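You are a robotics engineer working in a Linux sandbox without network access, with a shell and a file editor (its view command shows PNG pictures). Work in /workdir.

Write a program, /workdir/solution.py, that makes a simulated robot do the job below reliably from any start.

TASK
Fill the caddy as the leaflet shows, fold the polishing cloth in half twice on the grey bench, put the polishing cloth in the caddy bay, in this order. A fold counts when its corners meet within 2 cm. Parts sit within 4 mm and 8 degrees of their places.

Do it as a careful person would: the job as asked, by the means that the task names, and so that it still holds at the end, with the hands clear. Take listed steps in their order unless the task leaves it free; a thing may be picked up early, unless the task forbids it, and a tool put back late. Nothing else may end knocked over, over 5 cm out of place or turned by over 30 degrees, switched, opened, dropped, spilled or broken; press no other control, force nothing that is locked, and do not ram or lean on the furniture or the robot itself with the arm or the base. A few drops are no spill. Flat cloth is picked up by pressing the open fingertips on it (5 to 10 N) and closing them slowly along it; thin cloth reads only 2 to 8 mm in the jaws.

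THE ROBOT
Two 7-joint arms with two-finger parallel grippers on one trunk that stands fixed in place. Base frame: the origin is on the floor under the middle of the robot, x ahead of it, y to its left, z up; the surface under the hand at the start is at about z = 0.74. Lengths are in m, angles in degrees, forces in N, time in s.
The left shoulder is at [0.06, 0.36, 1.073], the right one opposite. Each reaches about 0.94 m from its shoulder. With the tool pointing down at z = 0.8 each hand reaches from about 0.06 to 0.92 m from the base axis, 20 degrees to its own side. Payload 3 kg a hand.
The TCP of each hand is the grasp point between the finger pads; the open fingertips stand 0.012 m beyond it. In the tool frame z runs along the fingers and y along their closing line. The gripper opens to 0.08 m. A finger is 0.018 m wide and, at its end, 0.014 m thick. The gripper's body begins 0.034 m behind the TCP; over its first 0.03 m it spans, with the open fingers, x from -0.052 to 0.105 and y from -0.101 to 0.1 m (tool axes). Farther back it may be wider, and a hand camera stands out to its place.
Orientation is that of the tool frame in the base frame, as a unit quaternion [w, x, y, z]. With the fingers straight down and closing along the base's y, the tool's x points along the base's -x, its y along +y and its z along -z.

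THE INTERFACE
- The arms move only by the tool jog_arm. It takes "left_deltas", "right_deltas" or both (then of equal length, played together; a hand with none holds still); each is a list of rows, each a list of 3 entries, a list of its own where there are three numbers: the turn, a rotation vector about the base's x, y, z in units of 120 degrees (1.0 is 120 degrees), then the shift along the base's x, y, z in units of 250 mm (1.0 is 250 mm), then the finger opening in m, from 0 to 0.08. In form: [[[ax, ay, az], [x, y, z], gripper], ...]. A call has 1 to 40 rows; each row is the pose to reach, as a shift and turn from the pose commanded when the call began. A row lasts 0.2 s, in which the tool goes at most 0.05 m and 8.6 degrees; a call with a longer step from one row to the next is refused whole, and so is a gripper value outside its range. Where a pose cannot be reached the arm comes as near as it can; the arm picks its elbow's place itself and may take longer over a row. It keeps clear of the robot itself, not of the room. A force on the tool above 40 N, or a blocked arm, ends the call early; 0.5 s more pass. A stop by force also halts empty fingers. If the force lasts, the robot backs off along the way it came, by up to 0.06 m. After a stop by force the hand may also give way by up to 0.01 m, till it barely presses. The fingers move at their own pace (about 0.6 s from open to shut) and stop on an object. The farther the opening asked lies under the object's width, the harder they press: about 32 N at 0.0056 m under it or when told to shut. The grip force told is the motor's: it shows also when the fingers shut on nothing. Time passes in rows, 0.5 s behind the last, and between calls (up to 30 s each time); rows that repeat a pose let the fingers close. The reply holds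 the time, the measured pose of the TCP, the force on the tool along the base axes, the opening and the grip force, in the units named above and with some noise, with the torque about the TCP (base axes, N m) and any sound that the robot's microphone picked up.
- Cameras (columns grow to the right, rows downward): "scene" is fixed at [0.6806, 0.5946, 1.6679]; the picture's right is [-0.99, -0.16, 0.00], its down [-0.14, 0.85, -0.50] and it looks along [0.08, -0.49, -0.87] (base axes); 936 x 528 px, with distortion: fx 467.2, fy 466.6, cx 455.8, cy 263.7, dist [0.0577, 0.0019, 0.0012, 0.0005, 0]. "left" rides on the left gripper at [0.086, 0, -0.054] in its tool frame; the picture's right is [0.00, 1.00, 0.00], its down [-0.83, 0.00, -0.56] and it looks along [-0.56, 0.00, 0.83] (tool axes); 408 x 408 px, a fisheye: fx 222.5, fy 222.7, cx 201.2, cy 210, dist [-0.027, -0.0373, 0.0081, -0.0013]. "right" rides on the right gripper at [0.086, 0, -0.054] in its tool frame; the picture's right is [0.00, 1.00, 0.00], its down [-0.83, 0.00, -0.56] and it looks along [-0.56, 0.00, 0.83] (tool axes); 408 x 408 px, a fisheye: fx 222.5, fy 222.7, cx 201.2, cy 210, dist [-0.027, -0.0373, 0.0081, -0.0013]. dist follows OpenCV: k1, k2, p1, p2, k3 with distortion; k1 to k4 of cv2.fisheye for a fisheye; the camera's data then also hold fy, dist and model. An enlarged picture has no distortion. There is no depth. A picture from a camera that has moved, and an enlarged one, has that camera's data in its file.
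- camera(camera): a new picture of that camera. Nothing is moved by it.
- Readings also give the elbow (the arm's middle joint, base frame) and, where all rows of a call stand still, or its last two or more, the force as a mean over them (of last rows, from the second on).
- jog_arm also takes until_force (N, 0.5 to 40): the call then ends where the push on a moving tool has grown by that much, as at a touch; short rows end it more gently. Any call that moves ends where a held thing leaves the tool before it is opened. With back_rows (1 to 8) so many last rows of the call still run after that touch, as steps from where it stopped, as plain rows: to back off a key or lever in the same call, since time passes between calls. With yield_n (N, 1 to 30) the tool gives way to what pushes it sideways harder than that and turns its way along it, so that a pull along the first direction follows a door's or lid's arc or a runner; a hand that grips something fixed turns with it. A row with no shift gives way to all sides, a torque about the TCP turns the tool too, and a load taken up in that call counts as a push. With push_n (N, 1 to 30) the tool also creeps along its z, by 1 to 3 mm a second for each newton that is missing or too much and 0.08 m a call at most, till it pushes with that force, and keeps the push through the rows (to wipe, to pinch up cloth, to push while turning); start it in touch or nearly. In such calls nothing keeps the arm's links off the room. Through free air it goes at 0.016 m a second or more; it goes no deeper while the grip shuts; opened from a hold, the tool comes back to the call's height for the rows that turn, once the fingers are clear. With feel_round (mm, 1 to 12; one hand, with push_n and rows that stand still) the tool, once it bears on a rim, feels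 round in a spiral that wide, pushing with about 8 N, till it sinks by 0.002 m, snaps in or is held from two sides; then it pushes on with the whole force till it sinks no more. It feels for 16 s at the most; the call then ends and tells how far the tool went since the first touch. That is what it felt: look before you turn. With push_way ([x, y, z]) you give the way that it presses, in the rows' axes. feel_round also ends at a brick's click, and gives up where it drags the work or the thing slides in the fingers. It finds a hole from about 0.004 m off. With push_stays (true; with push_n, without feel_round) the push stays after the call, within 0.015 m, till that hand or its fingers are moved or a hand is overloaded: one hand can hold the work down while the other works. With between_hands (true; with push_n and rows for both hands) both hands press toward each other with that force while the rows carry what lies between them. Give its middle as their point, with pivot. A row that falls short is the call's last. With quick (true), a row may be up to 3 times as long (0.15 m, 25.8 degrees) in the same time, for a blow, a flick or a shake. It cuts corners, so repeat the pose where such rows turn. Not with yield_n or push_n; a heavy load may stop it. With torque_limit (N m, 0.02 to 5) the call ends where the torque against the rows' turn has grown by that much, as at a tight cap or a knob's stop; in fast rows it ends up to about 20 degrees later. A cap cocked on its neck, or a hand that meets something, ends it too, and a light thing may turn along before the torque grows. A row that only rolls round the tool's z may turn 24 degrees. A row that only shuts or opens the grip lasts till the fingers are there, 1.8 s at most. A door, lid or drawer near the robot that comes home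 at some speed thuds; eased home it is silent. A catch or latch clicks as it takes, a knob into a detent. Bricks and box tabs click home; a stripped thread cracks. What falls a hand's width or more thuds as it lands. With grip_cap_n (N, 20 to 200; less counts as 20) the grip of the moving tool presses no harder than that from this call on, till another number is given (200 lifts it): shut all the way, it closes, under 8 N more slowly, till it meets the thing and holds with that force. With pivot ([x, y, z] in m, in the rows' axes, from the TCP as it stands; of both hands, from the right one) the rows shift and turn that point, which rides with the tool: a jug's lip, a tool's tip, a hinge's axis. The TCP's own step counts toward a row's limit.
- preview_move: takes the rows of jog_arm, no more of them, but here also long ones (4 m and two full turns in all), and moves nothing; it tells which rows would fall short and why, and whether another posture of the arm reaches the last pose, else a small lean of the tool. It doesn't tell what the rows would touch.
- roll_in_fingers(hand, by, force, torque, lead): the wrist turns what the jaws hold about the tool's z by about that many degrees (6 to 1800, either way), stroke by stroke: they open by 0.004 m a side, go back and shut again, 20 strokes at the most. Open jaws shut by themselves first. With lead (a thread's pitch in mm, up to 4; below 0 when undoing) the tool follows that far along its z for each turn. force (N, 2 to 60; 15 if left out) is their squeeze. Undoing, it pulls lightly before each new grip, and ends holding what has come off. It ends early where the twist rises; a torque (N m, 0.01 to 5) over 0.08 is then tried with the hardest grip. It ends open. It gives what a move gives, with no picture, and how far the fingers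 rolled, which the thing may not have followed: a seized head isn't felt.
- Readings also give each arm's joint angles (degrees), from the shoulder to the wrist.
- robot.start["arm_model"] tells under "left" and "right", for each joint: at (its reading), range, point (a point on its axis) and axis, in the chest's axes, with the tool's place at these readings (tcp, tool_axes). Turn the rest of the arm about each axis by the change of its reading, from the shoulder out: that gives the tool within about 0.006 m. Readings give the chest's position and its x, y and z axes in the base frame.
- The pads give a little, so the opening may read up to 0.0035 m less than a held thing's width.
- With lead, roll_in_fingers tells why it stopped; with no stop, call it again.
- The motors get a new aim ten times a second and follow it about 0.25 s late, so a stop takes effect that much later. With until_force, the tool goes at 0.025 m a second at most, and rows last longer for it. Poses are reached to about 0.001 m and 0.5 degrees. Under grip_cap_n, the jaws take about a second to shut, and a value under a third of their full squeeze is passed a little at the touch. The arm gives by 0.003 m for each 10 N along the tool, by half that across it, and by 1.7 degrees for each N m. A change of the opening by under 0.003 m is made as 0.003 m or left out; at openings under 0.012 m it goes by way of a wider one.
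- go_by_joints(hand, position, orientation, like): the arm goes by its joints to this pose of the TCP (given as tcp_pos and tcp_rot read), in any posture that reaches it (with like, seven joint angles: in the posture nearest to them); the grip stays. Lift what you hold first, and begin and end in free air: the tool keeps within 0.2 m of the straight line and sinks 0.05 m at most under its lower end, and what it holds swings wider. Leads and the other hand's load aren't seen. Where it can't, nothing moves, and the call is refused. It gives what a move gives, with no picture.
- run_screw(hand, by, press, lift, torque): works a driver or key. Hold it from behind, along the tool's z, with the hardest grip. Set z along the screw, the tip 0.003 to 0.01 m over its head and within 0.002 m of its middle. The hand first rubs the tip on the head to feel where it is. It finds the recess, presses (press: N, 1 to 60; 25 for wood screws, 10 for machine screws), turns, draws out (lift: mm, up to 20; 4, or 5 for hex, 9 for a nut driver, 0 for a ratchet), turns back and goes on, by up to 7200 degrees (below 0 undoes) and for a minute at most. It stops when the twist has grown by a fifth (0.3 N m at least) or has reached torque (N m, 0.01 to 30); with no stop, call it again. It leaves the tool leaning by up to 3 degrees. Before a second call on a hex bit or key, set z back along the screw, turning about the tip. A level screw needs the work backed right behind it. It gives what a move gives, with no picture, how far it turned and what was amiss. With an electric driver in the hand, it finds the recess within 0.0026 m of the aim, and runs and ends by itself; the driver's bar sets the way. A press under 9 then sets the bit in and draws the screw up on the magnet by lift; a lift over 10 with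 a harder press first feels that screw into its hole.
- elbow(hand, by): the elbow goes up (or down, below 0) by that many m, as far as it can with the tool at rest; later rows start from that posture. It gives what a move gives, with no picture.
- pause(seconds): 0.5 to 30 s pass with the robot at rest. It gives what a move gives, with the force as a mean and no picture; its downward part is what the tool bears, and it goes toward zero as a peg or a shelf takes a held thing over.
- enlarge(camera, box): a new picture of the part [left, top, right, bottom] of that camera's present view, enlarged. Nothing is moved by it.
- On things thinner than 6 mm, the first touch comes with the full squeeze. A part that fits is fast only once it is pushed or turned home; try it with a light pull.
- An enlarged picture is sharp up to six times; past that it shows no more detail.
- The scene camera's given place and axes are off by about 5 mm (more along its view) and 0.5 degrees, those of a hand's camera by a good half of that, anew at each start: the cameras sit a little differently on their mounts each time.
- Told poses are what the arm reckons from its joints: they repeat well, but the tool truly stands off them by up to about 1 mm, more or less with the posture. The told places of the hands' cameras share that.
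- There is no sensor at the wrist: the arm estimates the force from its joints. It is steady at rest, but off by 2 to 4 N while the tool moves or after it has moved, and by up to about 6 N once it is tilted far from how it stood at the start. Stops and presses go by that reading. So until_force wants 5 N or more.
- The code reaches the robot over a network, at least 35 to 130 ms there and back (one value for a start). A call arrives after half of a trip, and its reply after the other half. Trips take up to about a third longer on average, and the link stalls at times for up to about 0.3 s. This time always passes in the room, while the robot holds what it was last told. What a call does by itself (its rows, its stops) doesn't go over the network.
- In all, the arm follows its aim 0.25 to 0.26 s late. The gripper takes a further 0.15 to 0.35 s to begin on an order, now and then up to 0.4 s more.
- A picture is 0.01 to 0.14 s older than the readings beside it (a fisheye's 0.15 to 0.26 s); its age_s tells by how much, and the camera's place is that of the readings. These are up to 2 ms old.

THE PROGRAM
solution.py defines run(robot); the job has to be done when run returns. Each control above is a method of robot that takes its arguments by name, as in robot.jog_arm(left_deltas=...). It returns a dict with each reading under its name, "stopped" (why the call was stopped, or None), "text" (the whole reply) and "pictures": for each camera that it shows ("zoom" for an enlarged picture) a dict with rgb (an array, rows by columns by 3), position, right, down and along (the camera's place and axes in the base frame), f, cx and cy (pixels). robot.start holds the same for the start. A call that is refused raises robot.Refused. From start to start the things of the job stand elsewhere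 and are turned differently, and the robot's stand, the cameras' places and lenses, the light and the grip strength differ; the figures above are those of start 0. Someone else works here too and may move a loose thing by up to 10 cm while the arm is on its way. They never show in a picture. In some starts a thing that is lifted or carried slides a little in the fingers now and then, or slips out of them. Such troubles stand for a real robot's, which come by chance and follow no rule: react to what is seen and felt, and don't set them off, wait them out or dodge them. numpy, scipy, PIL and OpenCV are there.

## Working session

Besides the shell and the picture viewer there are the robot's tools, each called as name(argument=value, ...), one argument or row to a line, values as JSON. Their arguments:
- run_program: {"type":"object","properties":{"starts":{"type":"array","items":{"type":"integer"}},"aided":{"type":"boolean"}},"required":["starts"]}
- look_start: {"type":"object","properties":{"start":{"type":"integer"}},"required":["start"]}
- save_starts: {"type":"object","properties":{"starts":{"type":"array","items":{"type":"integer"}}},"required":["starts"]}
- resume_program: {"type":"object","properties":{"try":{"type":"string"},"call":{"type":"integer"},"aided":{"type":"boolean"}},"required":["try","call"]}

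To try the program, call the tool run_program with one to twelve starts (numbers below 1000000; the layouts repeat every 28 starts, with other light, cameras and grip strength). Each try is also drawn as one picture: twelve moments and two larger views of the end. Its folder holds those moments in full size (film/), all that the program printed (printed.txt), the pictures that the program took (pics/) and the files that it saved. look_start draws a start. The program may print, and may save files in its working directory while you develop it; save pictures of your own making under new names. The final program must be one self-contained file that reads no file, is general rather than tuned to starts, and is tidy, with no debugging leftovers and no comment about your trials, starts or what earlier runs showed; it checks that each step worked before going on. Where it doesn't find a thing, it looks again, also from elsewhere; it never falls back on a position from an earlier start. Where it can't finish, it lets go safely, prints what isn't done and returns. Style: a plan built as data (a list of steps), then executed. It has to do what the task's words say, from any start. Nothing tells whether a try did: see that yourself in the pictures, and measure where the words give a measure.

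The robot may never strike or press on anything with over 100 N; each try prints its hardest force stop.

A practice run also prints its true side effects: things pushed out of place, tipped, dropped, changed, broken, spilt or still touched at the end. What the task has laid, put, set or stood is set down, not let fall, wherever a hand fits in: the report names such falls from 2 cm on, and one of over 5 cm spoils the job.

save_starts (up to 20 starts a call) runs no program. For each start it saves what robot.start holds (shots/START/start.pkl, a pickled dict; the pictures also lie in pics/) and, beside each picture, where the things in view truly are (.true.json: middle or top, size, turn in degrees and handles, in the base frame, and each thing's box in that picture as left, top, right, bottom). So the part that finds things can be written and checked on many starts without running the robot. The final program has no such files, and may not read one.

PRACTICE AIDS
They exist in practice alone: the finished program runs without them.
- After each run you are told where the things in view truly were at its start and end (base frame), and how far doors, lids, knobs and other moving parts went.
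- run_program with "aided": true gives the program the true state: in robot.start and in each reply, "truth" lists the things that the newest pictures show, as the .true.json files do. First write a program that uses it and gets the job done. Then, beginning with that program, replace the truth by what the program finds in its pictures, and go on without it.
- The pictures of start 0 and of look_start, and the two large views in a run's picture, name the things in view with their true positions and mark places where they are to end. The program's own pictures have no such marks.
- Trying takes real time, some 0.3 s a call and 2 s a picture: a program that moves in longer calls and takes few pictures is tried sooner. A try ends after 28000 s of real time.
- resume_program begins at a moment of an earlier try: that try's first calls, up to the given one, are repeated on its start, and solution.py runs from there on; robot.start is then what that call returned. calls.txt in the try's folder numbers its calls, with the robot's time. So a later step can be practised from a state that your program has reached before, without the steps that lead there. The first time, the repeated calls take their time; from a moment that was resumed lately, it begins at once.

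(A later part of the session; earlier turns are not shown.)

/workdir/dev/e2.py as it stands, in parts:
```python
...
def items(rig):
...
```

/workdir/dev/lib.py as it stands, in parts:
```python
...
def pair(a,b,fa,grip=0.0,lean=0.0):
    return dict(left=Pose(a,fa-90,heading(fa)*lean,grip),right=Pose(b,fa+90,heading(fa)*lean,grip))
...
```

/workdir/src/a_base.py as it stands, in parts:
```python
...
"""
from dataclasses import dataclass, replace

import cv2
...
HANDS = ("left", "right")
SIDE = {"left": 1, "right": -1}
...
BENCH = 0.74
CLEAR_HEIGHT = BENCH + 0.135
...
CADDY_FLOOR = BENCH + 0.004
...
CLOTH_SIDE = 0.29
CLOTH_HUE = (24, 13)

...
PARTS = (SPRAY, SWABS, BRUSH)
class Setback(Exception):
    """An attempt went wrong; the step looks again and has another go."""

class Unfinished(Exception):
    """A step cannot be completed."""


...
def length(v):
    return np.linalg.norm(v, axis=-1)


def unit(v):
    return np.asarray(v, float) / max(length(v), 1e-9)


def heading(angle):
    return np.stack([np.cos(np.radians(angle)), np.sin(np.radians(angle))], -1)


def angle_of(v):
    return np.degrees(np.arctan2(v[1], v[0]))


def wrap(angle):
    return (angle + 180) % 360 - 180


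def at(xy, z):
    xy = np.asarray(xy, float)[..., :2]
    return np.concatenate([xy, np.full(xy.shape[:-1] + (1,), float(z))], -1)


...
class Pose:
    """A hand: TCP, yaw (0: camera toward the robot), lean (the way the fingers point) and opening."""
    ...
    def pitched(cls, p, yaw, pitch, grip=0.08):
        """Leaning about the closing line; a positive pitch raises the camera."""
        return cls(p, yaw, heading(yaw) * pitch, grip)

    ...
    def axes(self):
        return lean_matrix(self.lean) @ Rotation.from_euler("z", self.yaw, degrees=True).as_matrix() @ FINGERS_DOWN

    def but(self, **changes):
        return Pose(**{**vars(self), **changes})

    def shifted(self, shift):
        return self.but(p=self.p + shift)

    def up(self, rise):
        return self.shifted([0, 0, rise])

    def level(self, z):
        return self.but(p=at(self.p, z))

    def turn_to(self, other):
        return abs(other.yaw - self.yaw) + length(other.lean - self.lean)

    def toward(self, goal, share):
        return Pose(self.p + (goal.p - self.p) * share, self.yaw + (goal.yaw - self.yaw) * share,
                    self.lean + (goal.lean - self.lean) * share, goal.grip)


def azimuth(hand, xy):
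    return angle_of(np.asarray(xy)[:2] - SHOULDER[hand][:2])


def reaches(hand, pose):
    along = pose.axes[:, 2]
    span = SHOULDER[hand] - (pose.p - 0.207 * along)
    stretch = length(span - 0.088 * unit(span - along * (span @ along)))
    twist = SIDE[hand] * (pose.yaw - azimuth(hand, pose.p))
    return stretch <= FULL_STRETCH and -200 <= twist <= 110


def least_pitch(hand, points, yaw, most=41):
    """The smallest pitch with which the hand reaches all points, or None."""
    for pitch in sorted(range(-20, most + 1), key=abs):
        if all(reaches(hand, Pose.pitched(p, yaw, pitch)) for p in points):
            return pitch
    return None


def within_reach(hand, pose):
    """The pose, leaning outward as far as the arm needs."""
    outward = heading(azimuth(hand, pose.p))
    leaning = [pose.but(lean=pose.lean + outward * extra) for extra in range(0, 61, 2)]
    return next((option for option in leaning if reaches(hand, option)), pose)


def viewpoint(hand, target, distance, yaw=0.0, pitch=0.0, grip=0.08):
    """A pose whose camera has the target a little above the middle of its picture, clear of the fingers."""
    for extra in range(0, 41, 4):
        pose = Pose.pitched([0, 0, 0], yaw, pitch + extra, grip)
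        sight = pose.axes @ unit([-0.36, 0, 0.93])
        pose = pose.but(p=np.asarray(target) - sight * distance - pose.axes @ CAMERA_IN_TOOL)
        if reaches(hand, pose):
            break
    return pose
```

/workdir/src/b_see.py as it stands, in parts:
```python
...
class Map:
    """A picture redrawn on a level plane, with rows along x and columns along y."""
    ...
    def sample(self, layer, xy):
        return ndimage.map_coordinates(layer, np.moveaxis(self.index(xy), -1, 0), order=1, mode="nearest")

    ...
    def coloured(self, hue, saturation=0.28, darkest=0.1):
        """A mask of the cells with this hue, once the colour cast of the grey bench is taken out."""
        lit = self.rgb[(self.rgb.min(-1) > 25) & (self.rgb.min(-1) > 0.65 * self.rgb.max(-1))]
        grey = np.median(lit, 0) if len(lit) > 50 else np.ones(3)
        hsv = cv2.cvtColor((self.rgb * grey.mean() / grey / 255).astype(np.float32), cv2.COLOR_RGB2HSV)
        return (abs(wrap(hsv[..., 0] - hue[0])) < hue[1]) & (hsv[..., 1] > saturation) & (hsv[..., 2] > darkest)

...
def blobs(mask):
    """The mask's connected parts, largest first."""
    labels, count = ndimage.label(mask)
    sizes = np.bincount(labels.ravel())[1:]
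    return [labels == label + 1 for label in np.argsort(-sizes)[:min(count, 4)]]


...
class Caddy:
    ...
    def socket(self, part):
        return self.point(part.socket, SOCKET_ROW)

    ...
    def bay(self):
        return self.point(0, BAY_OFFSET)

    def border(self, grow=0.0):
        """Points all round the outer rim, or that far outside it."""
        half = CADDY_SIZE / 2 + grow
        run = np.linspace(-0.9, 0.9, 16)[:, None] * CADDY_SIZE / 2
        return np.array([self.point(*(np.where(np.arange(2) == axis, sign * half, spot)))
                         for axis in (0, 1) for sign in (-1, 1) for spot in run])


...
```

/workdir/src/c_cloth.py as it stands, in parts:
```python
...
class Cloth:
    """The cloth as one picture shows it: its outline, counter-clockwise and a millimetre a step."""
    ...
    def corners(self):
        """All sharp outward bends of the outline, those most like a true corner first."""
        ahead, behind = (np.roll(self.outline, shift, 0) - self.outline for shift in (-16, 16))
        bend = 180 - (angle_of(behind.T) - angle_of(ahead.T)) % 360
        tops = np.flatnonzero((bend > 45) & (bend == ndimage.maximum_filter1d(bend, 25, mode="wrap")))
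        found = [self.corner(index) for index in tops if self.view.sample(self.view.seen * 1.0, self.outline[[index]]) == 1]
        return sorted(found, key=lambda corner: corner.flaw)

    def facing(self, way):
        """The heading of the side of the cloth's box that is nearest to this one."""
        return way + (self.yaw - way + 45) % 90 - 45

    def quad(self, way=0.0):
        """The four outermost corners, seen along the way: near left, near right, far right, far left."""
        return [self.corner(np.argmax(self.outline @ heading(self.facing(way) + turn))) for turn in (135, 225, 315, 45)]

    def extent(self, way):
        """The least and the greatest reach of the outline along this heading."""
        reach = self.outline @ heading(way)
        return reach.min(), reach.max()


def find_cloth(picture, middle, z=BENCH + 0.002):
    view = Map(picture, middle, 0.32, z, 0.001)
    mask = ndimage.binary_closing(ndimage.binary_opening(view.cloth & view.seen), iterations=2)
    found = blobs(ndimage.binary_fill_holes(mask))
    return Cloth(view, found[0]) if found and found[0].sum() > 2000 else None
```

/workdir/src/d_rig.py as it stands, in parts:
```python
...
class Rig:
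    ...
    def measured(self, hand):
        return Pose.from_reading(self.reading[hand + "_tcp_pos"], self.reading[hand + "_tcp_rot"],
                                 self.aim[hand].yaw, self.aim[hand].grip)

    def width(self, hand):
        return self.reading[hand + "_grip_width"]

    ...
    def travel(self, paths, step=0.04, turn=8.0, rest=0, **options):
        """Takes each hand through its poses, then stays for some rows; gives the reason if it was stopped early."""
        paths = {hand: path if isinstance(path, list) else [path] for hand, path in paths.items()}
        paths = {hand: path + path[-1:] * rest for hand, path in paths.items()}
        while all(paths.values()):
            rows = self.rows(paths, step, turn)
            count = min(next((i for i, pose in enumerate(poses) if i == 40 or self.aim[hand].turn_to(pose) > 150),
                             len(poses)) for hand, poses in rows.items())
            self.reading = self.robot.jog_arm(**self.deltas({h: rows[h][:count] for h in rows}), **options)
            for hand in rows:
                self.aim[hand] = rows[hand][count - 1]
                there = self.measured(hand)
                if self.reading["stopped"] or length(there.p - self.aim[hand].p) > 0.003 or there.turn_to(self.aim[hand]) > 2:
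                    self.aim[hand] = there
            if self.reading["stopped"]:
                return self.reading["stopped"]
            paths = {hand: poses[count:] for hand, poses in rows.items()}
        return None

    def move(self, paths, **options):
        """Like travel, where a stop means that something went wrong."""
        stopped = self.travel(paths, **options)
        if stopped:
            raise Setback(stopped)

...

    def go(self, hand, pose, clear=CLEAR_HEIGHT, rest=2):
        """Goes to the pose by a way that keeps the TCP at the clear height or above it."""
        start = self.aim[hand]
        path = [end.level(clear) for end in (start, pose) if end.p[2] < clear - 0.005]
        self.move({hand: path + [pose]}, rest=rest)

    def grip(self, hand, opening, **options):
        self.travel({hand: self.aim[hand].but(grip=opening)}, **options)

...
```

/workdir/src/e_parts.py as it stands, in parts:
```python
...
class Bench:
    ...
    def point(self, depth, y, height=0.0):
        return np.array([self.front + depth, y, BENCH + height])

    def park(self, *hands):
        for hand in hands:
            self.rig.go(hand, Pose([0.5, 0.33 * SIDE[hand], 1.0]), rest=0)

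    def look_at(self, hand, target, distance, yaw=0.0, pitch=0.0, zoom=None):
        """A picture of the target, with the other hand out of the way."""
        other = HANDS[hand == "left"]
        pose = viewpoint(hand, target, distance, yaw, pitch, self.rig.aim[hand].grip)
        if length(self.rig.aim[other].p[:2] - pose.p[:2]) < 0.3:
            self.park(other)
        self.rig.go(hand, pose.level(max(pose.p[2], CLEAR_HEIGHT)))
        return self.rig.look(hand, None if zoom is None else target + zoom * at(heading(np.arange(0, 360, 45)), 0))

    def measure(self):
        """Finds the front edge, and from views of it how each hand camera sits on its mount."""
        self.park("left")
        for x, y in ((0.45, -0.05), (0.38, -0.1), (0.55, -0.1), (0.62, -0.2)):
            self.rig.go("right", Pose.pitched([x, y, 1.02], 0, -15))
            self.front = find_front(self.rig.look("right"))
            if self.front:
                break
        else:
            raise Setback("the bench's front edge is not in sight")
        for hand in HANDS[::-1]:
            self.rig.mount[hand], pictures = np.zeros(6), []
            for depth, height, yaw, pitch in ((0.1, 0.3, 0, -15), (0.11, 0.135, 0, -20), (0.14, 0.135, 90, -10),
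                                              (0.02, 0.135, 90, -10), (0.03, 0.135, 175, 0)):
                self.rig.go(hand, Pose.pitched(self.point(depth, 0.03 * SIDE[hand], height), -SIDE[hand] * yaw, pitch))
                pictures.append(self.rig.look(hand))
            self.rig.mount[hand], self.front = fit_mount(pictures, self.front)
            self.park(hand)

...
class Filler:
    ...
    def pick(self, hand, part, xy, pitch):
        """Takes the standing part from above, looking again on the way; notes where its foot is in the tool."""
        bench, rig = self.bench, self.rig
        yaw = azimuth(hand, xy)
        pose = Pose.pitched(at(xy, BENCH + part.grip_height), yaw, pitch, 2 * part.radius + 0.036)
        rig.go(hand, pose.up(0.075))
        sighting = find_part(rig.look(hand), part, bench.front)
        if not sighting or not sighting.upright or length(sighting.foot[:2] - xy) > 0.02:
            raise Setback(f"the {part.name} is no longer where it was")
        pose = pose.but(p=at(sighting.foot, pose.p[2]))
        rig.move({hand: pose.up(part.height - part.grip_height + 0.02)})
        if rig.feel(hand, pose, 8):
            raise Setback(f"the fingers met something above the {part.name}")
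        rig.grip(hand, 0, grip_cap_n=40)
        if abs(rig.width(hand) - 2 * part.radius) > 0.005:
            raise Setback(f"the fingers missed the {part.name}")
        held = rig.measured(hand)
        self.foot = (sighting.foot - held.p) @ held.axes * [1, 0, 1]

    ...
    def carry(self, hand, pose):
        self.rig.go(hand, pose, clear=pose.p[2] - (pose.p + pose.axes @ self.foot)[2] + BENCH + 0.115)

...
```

```bash
cd /workdir; python3 - <<'E'
s=open('src/d_rig.py').read()
a=s.index("    def go(self"); b=s.index("    def grip(self")
s=s[:a]+'''    def settle_elbow(self, hand):
        """Brings the elbow back over the arm's line, from where it does not swing out to the side."""
        if abs(self.reading[hand + "_joint angles"][2]) > 40:
            side, pose = SIDE[hand], self.aim[hand]
            turn = azimuth(hand, pose.p)
            with suppress(self.robot.Refused):
                self.reading = self.robot.go_by_joints(
                    hand=hand, position=self.reading[hand + "_tcp_pos"], orientation=self.reading[hand + "_tcp_rot"],
                    like=[-side * turn, 20, 0, 110, 0, 50, side * (pose.yaw - turn)])
            self.aim[hand] = self.measured(hand)

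    def go(self, poses, clear=CLEAR_HEIGHT, rest=2):
        """Takes the hands to their poses by a way that keeps each TCP at the clear height or above it."""
        low = [hand for hand in poses if self.aim[hand].p[2] < clear - 0.005]
        if low:
            self.move({hand: self.aim[hand].level(clear) for hand in low})
        high = {hand: within_reach(hand, pose.level(max(pose.p[2], clear))) for hand, pose in poses.items()}
        for legs in range(1 + int(max(self.aim[hand].turn_to(high[hand]) for hand in poses) / 70), 0, -1):
            for hand in poses:
                self.settle_elbow(hand)
            if legs > 1:
                self.move({hand: self.aim[hand].toward(high[hand], 1 / legs) for hand in poses})
        self.move({hand: [high[hand], pose] for hand, pose in poses.items()}, rest=rest)

    def press(self, hands, force, rows):
        """Lets the hands sink until they bear on what lies under them with that force."""
        self.move({hand: self.aim[hand] for hand in hands}, rest=rows - 1, push_n=force)

'''+s[b:]
s=s.replace('''                if self.reading["stopped"] or length(there.p - self.aim[hand].p) > 0.003 or there.turn_to(self.aim[hand]) > 2:
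''','''                astray = length(there.p - self.aim[hand].p) > 0.003 or there.turn_to(self.aim[hand]) > 2
                if self.reading["stopped"] or astray or "push_n" in options:
''')
open('src/d_rig.py','w').write(s)

s=open('src/a_base.py').read()
s=s.replace("from dataclasses import dataclass, replace\n","from collections import Counter\nfrom contextlib import suppress\nfrom dataclasses import dataclass, replace\nfrom functools import partial\nfrom typing import Callable\n")
s=s.replace("CLOTH_HUE = (24, 13)","CLOTH_HUE = (23, 14)\nTOUCH = BENCH + 0.014")
s=s.replace('''class Unfinished(Exception):''','''class Undone(Setback):
    """The cloth is not as the step needs it or should have left it, and has to be spread out again."""


class Unfinished(Exception):''')
s=s.replace('''def viewpoint(''','''def over_bench(hand, pose):
    """The pose within reach, raised so far that the leaning hand's body clears the bench."""
    pose = within_reach(hand, pose)
    body = np.array([[x, y, -0.034] for x in (-0.052, 0.105) for y in (-0.101, 0.101)])
    return pose.up(max(0, BENCH + 0.006 - (pose.p + body @ pose.axes.T)[:, 2].min()))


def viewpoint(''')
open('src/a_base.py','w').write(s)

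s=open('src/e_parts.py').read()
s=s.replace('''        for hand in hands:
            self.rig.go(hand, Pose([0.5, 0.33 * SIDE[hand], 1.0]), rest=0)
''','''        self.rig.go({hand: Pose([0.52, 0.31 * SIDE[hand], 1.0]) for hand in hands}, rest=0)
''')
s=s.replace("self.rig.go(hand, pose.level(max(pose.p[2], CLEAR_HEIGHT)))","self.rig.go({hand: pose.level(max(pose.p[2], CLEAR_HEIGHT))})")
s=s.replace('self.rig.go("right", Pose.pitched([x, y, 1.02], 0, -15))','self.rig.go({"right": Pose.pitched([x, y, 1.02], 0, -15)})')
s=s.replace("self.rig.go(hand, Pose.pitched(self.point(depth, 0.03 * SIDE[hand], height), -SIDE[hand] * yaw, pitch))","self.rig.go({hand: Pose.pitched(self.point(depth, 0.03 * SIDE[hand], height), -SIDE[hand] * yaw, pitch)})")
s=s.replace("rig.go(hand, pose.up(0.075))","rig.go({hand: pose.up(0.075)})")
s=s.replace("self.rig.go(hand, pose, clear=","self.rig.go({hand: pose}, clear=")
open('src/e_parts.py','w').write(s)

s=open('src/c_cloth.py').read()
a=s.index("def find_cloth")
s=s[:a]+'''def cloth_mask(view, front):
    """Where the cloth shows; its pale sheen counts too, except by the wooden rim."""
    mask = view.cloth | view.coloured(CLOTH_HUE, 0.26) & (view.xy[..., 0] > front + 0.006)
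    return ndimage.binary_closing(ndimage.binary_opening(mask & view.seen), iterations=2)


def find_cloth(picture, middle, front, z=BENCH + 0.002):
    view = Map(picture, middle, 0.32, z, 0.001)
    found = blobs(ndimage.binary_fill_holes(cloth_mask(view, front)))
    return Cloth(view, found[0]) if found and found[0].sum() > 2000 else None


def lies_as_before(picture, cloth, spot, span, front):
    """Whether the picture shows the cloth around this spot where it was seen earlier."""
    view = Map(picture, spot, span, cloth.view.z, 0.001)
    changed = cloth_mask(view, front) != (cloth.view.sample(cloth.mask * 1.0, view.xy) > 0.5)
    return ndimage.binary_erosion(changed & view.seen & (view.xy[..., 0] > front), iterations=4).sum() < 60


'''
s=s.replace('''    def extent(self, way):
        """The least and the greatest reach of the outline along this heading."""
        reach = self.outline @ heading(way)
        return reach.min(), reach.max()
''','''    def tips(self, way=0.0):
        return np.array([corner.tip for corner in self.quad(way)])

    def extent(self, way):
        return np.ptp(self.outline @ heading(way))

    def measures(self, way, along, across, slack):
        """Whether the outline is a full rectangle of about this size, along the way and across it."""
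        tips = self.tips(way)
        sides = length(tips - np.roll(tips, -1, 0))
        box = np.array([self.extent(self.facing(way) + turn) for turn in (90, 0)])
        return (abs(sides - [across, along] * 2) < slack).all() and (box < np.array([across, along]) + 1.5 * slack).all()
''')
open('src/c_cloth.py','w').write(s)
E
cat > src/f_fold.py <<'E'
# ---------------------------------------------------------------- handling the cloth

class Handler:
    """The single moves with the cloth: looking, pinching, shoving, scooping and putting down."""

    def __init__(self, rig, bench):
        self.rig, self.bench = rig, bench
        self.last_seen = None

    @property
    def lane(self):
        """The y at which the cloth is worked on, with room for the left hand beside the caddy."""
        caddy = self.bench.caddy
        return min(-0.04, caddy.border()[:, 1].min() - 0.18, min(caddy.socket(part)[1] for part in PARTS) - 0.29)

    def look(self, z=BENCH + 0.002):
        """The whole cloth from above: where it was last, or wherever else it turns up."""
        bench = self.bench
        spots = [bench.point(depth, y)[:2] for y in (0, -0.22, 0.25) for depth in (0.2, 0.03)]
        for spot in ([] if self.last_seen is None else [self.last_seen]) + spots:
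            for distance in (0.38, 0.4, 0.44):
                picture = bench.look_at("left" if spot[1] > 0.1 else "right", at(spot, BENCH), distance, 0, -10, 0.22)
                cloth = find_cloth(picture, spot, bench.front, z)
                if cloth is None:
                    break
                spot = self.last_seen = cloth.centre
                if cloth.whole:
                    return cloth
        raise Setback("the cloth is not in sight")

    def workable(self, hand, pose):
        """Whether the hand can work on the bench in this pose, clear of the caddy and its parts."""
        xy, caddy = pose.p[:2], self.bench.caddy
        return (reaches(hand, pose) and 0.02 < xy[0] - self.bench.front < 0.38 and xy[1] > -0.36
                and not caddy.covers(xy, 0.04) and min(length(caddy.socket(part) - xy) for part in PARTS) > 0.15)

    def hover(self, cloth, poses, span=0.09):
        """Brings the hands over their poses, and makes sure that the cloth is still there."""
        if len(poses) == 1 and self.rig.aim[other_hand(*poses)].grip > 0:
            self.bench.make_room(*poses, *poses.values())
        self.rig.go({hand: pose.up(0.08) for hand, pose in poses.items()})
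        hand, pose = next(iter(poses.items()))
        if not lies_as_before(self.rig.look(hand), cloth, pose.p, span, self.bench.front):
            raise Setback("the cloth is no longer where it was")

    def holds(self, hand):
        return self.rig.aim[hand].grip == 0 and self.rig.width(hand) > 0.0007

    def check_hold(self, *hands):
        if not all(map(self.holds, hands)):
            raise Undone("the cloth is not in the fingers")

    def pinch(self, cloth, poses, span=0.09):
        """Presses the open fingertips on the cloth, closes them along it and lifts it a little."""
        rig = self.rig
        self.hover(cloth, poses, span)
        rig.move({hand: pose.up(0.006) for hand, pose in poses.items()}, step=0.03)
        rig.press(poses, 7, 5)
        for _ in range(3):
            if not rig.travel({hand: rig.aim[hand].but(grip=0) for hand in poses}, rest=1, push_n=7, grip_cap_n=60):
                break
        rig.travel({hand: pose.but(grip=0).up(0.025) for hand, pose in poses.items()}, step=0.01, rest=2)
        self.check_hold(*poses)

    def shove(self, hand, cloth, path):
        """Presses the open fingers on the cloth at the first pose, and slides it with them through the others."""
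        rig = self.rig
        self.hover(cloth, {hand: path[0]}, 0.09 if cloth.area > 0.035 else 0.03)
        rig.move({hand: path[0].up(0.008)}, step=0.02)
        rig.press([hand], 5, 4)
        rig.move({hand: [pose.level(rig.aim[hand].p[2]) for pose in path[1:]]}, step=0.02, turn=7, push_n=5)
        rig.move({hand: rig.aim[hand].up(0.06)}, rest=2)
        self.last_seen = cloth.centre + path[-1].p[:2] - path[0].p[:2]

    def scoop(self, hand, cloth, y):
        """Takes what hangs over the front edge by its two faces."""
        rig = self.rig
        lean = np.interp(self.bench.front, [0.28, 0.33], [29, 35])
        pose = Pose([0, 0, 0], -90 * SIDE[hand], (lean, 0), 0.056)
        along = pose.axes[:, 2]
        pose = pose.but(p=self.bench.point(-0.001, y, 0.007) - 0.012 * along)
        deep = pose.shifted(0.008 * along)
        self.hover(cloth, {hand: deep.shifted([-0.012, 0, 0])})
        rig.move({hand: [deep.shifted([-0.012, 0, 0]), deep]}, step=0.03)
        rig.move({hand: deep.but(grip=0.03)})
        rig.move({hand: pose.but(grip=0.024)})
        rig.move({hand: pose.but(grip=0)}, grip_cap_n=40)
        self.check_hold(hand)
        return pose.but(grip=0)

    def between(self, depth, height, span, lean=0.0):
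        """The poses in which the two hands hold the cloth square across the lane."""
        return {hand: over_bench(hand, Pose(self.bench.point(depth, self.lane + SIDE[hand] * span / 2, height),
                                            -90 * SIDE[hand], (lean, 0), 0)) for hand in HANDS}

    def carry(self, span, stations, step):
        """Carries the cloth in both hands through the stations: depth, height and perhaps lean."""
        poses = [self.between(depth, height, span, *lean) for depth, height, *lean in stations]
        self.rig.move({hand: [pair[hand] for pair in poses] for hand in HANDS}, step=step)
        self.check_hold(*HANDS)

    def release(self, hands, opening, away=(0, 0, 0.01)):
        rig = self.rig
        rig.travel({hand: rig.aim[hand].but(grip=opening) for hand in hands})
        rig.move({hand: [rig.aim[hand].shifted(away), rig.aim[hand].shifted(away).up(0.04)] for hand in hands}, step=0.01)

    def put_down(self):
        """Lays whatever the hands still hold on the bench, and takes them away."""
        rig, bench = self.rig, self.bench
        holding = [hand for hand in HANDS if self.holds(hand)]
        for hand in HANDS:
            if hand not in holding:
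                rig.travel({hand: rig.aim[hand].but(grip=0.04)})
                if len(holding) == 1:
                    bench.park(hand)
        if len(holding) == 2:
            self.carry(length(rig.aim["left"].p - rig.aim["right"].p), [(0.08, 0.25), (0.25, 0.025)], 0.03)
        elif holding:
            hand = holding[0]
            path = [Pose(bench.point(0.17, self.lane - 0.03 + SIDE[hand] * y, height), -90 * SIDE[hand], grip=0)
                    for y, height in ((-0.05, 0.3), (0.12, 0.03))]
            rig.move({hand: [rig.aim[hand].level(BENCH + 0.3)] + [over_bench(hand, pose) for pose in path]}, step=0.03)
        if holding:
            self.release(holding, 0.04)
            self.last_seen = bench.point(0.17, self.lane)[:2]


class Spreader:
    """Gets the cloth to lie flat and square in the lane, however it lies at first."""

    def __init__(self, handler):
        self.handler, self.rig, self.bench = handler, handler.rig, handler.bench
        self.tried = []

    def spread(self):
        relaid = 0
        for _ in range(14):
            cloth = self.handler.look()
            near_left, near_right = cloth.quad()[:2]
            if self.bench.caddy.covers(cloth.centre, 0.04):
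                self.fetch(cloth)
            elif cloth.is_flat and abs(cloth.skew) < 0.012:
                return
            elif cloth.is_flat:
                self.square_up(cloth)
            elif relaid < 2 and max(near_left.flaw, near_right.flaw) < 2 and 0.25 < length(near_left.tip - near_right.tip) < 0.31:
                relaid += self.relay(cloth, near_left.tip, near_right.tip)
            else:
                relaid = 0
                self.peel(cloth)
        raise Setback("the cloth does not come to lie flat")

    def fetch(self, cloth):
        """Lifts the cloth off the caddy and lays it in the lane."""
        spot = cloth.centre
        self.handler.pinch(cloth, {"left": within_reach("left", Pose(at(spot, CADDY_FLOOR + 0.02), self.bench.caddy.yaw, grip=0.05))}, 0.02)
        self.handler.put_down()

    def draw_in(self, cloth):
        """Slides the cloth to where both hands reach all of it."""
        handler = self.handler
        shift = np.array([min(self.bench.front + 0.19, 0.64), handler.lane + 0.04]) - cloth.centre
        shift[0] = max(shift[0], self.bench.front + 0.03 - cloth.outline[:, 0].min())
        spot = cloth.centre + unit(shift) * 0.35 * ((cloth.outline - cloth.centre) @ unit(shift)).max()
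        hand = "left" if spot[1] > 0 else "right"
        yaw = azimuth(hand, spot) + (angle_of(shift) - azimuth(hand, spot) + 90) % 180 - 90
        pitch = least_pitch(hand, [at(spot, TOUCH), at(spot + shift, TOUCH)], yaw) or 0
        handler.shove(hand, cloth, [Pose.pitched(at(xy, TOUCH), yaw, pitch) for xy in (spot, spot + shift)])

    @staticmethod
    def edge_pinch(corner, index):
        """The pose that pinches up one edge right by the corner, with the camera on the corner's side."""
        along, inward = corner.edges[index], corner.edges[1 - index]
        return Pose(at(corner.tip + 0.02 * along + 0.014 * inward, TOUCH), angle_of(along), grip=0.04)

    def peel(self, cloth):
        """Lifts one corner until the next one comes free, takes that too and lays the cloth out from the two."""
        handler, rig = self.handler, self.rig
        corner = min(cloth.corners(), key=lambda c: c.flaw + sum(length(c.tip - tip) < 0.02 for tip in self.tried))
        index = np.argmax(abs(corner.edges[:, 1]))
        first = "left" if corner.edges[index, 1] < 0 else "right"
        pose = self.edge_pinch(corner, index)
        if not handler.workable(first, pose.up(0.14)) or not handler.workable(first, pose):
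            return self.draw_in(cloth)
        self.tried.append(corner.tip)
        handler.pinch(cloth, {first: pose}, 0.03)
        second = other_hand(first)
        for way, pull, height in ((0, 0.055, 0.14), (0, 0.085, 0.16), (50, 0.14, 0.14), (-50, 0.14, 0.14)):
            held = pose.but(p=at(pose.p[:2] + pull * heading(SIDE[first] * (90 + way)), BENCH + height), grip=0)
            rig.move({first: within_reach(first, held)}, step=0.025)
            handler.check_hold(first)
            if self.take_next_corner(second, held.p):
                break
        else:
            return handler.put_down()
        span = self.stretch()
        if corner.edges[1 - index, 0] < 0:
            self.lay_away(span)
        else:
            self.lay_toward(span)

    def take_next_corner(self, hand, held):
        """Looks for a corner at the end of an edge that runs to the held one, and pinches it."""
        handler, bench = self.handler, self.bench
        target = at(held[:2] + [-0.02, 0.22 * SIDE[hand]], BENCH)
        self.rig.go({hand: viewpoint(hand, target + [0, 0.03 * SIDE[hand], 0], 0.28, 0, 0)})
        cloth = find_cloth(self.rig.look(hand, bench.ring(target, 0.15)), target, bench.front)
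        for corner in cloth.corners() if cloth else []:
            index = np.argmax(corner.edges @ (held[:2] - corner.tip))
            pose = self.edge_pinch(corner, index)
            if (corner.flaw < 2.2 and 0.21 < length(held - at(corner.tip, BENCH)) < 0.3
                    and corner.edges[index] @ unit(held[:2] - corner.tip) > 0.75
                    and SIDE[hand] * (pose.p - held)[1] > 0.15 and handler.workable(hand, pose)):
                handler.pinch(cloth, {hand: pose}, 0.025)
                return True
        return False

    def stretch(self):
        """Lifts the cloth by its two corners and draws the edge between them straight."""
        handler, rig = self.handler, self.rig
        depth = np.mean([rig.aim[hand].p[0] for hand in HANDS]) - self.bench.front
        handler.carry(0.22, [(depth, 0.2), (0.1, 0.33)], 0.025)
        rig.travel(handler.between(0.1, 0.33, 0.256), step=0.003, until_force=5)
        return length(rig.aim["left"].p - rig.aim["right"].p) - 0.003

    def lay_away(self, span):
        self.handler.carry(span, [(0.02, 0.32), (0.17, 0.13), (0.285, 0.04), (0.32, 0.018)], 0.03)
        self.handler.release(HANDS, 0.036)
        self.handler.last_seen = self.bench.point(0.19, self.handler.lane)[:2]

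    def lay_toward(self, span):
        """Lays the cloth down from its far edge on, and strokes the pinched corners smooth."""
        handler, rig = self.handler, self.rig
        near = np.clip(0.55 - self.bench.front, 0.065, 0.107)
        handler.carry(span, [(near + 0.1, 0.26), (near + 0.26, 0.31)], 0.03)
        handler.carry(span, [(near + 0.1, 0.12), (near - 0.01, 0.045), (near, 0.018)], 0.02)
        rig.press(HANDS, 4, 3)
        rig.travel({hand: [rig.aim[hand].shifted([-0.005 * row, 0, 0]).but(grip=min(0.05, 0.01 * row))
                           for row in range(1, 9)] for hand in HANDS}, push_n=4)
        rig.move({hand: rig.aim[hand].but(grip=0.05).up(0.06) for hand in HANDS}, rest=2)
        handler.last_seen = self.bench.point(near + 0.08, handler.lane)[:2]

    def relay(self, cloth, left, right):
        """Takes the two near corners and lays the cloth out anew, which lets the far corners fall open."""
        across = unit(left - right)
        inward = np.array([across[1], -across[0]])
        poses = {hand: Pose(at(tip - SIDE[hand] * 0.018 * across + 0.033 * inward, TOUCH),
                            angle_of(inward) - 90 * SIDE[hand], grip=0.042) for hand, tip in zip(HANDS, (left, right))}
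        if not all(self.handler.workable(hand, pose) for hand, pose in poses.items()):
            self.draw_in(cloth)
            return False
        self.handler.pinch(cloth, poses)
        self.lay_toward(max(length(left - right), 0.284) - 0.036)
        return True

    def square_up(self, cloth):
        """Strokes the two blunt corners of the skewed cloth apart."""
        rig = self.rig
        tips = cloth.tips()[[3, 1] if cloth.skew > 0 else [0, 2]]
        ways = {hand: SIDE[hand] * unit(tips[0] - tips[1]) for hand in HANDS}
        poses = {hand: over_bench(hand, Pose(at(tip - 0.06 * ways[hand], TOUCH + 0.004), -45 * SIDE[hand], grip=0.002))
                 for hand, tip in zip(HANDS, tips)}
        self.handler.hover(cloth, poses)
        rig.move(poses, step=0.03)
        rig.press(HANDS, 5, 5)
        stroke = np.clip(0.008 + 0.6 * abs(cloth.skew), 0.015, 0.04)
        rig.move({hand: rig.aim[hand].shifted(at(stroke * ways[hand], 0)) for hand in HANDS}, step=0.005, push_n=5)
        rig.move({hand: rig.aim[hand].up(0.06) for hand in HANDS}, rest=2)


class Folder:
    """Folds the flat cloth in half twice and lays it in the bay."""

    def __init__(self, handler):
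        self.handler, self.rig, self.bench = handler, handler.rig, handler.bench
        self.way = 180.0      # the heading from the last fold to the edges that it brought together

    def folded(self, along, across):
        """The cloth, which must measure that much from its last fold and across."""
        cloth = self.handler.look()
        self.way = cloth.facing(self.way)
        if not cloth.measures(self.way, along, across, 0.014):
            raise Undone("the folded cloth's corners do not meet")
        return cloth

    def fold_once(self):
        """Lifts the cloth by its middle line and draws it back on to the bench over the front edge."""
        handler = self.handler
        cloth = handler.look()
        if not cloth.is_flat:
            raise Undone("the cloth does not lie flat")
        tips = cloth.tips()
        left, right = tips[[0, 3]].mean(0), tips[[1, 2]].mean(0)
        across = unit(left - right)
        poses = {hand: Pose(at(end - SIDE[hand] * 0.02 * across, TOUCH), angle_of(-SIDE[hand] * across), grip=0.044)
                 for hand, end in zip(HANDS, (left, right))}
        if not all(handler.workable(hand, pose) for hand, pose in poses.items()):
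            raise Undone("the cloth lies out of reach")
        handler.pinch(cloth, poses)
        span = length(left - right) - 0.04
        end = next((depth for depth in np.arange(0.197, 0.12, -0.01)
                    if all(pose.lean[0] < -20 for pose in handler.between(depth, 0.032, span, -25).values())), 0.12)
        handler.carry(span, [(cloth.centre[0] - self.bench.front, 0.16), (-0.023, 0.16), (-0.023, 0.045)], 0.03)
        handler.carry(span, [(0.007, 0.03), (0.077, 0.025), (end - 0.03, 0.025), (end, 0.032, -25)], 0.02)
        handler.release(HANDS, 0.012, (0.025, 0, 0.008))
        handler.last_seen, self.way = self.bench.point(end - 0.065, handler.lane)[:2], 180.0
        self.folded(HALF, CLOTH_SIDE)

    def hang_over(self, cloth, way, reach, y):
        """Turns and slides the folded cloth until its side toward the way hangs over the front edge."""
        bench = self.bench
        back = (cloth.outline @ heading(way)).min()
        spot = cloth.centre + heading(way) * (back + reach / 2 + 0.012 - cloth.centre @ heading(way))
        turn = wrap(180 - way)
        yaw = min((wrap(way + quarter - 90) + 90 for quarter in ((90, 270) if reach > 0.2 else (0, 180))), key=lambda a: abs(a + turn / 2 - 90))
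        raise NotImplementedError
E
echo
```

```text
(no output)
```

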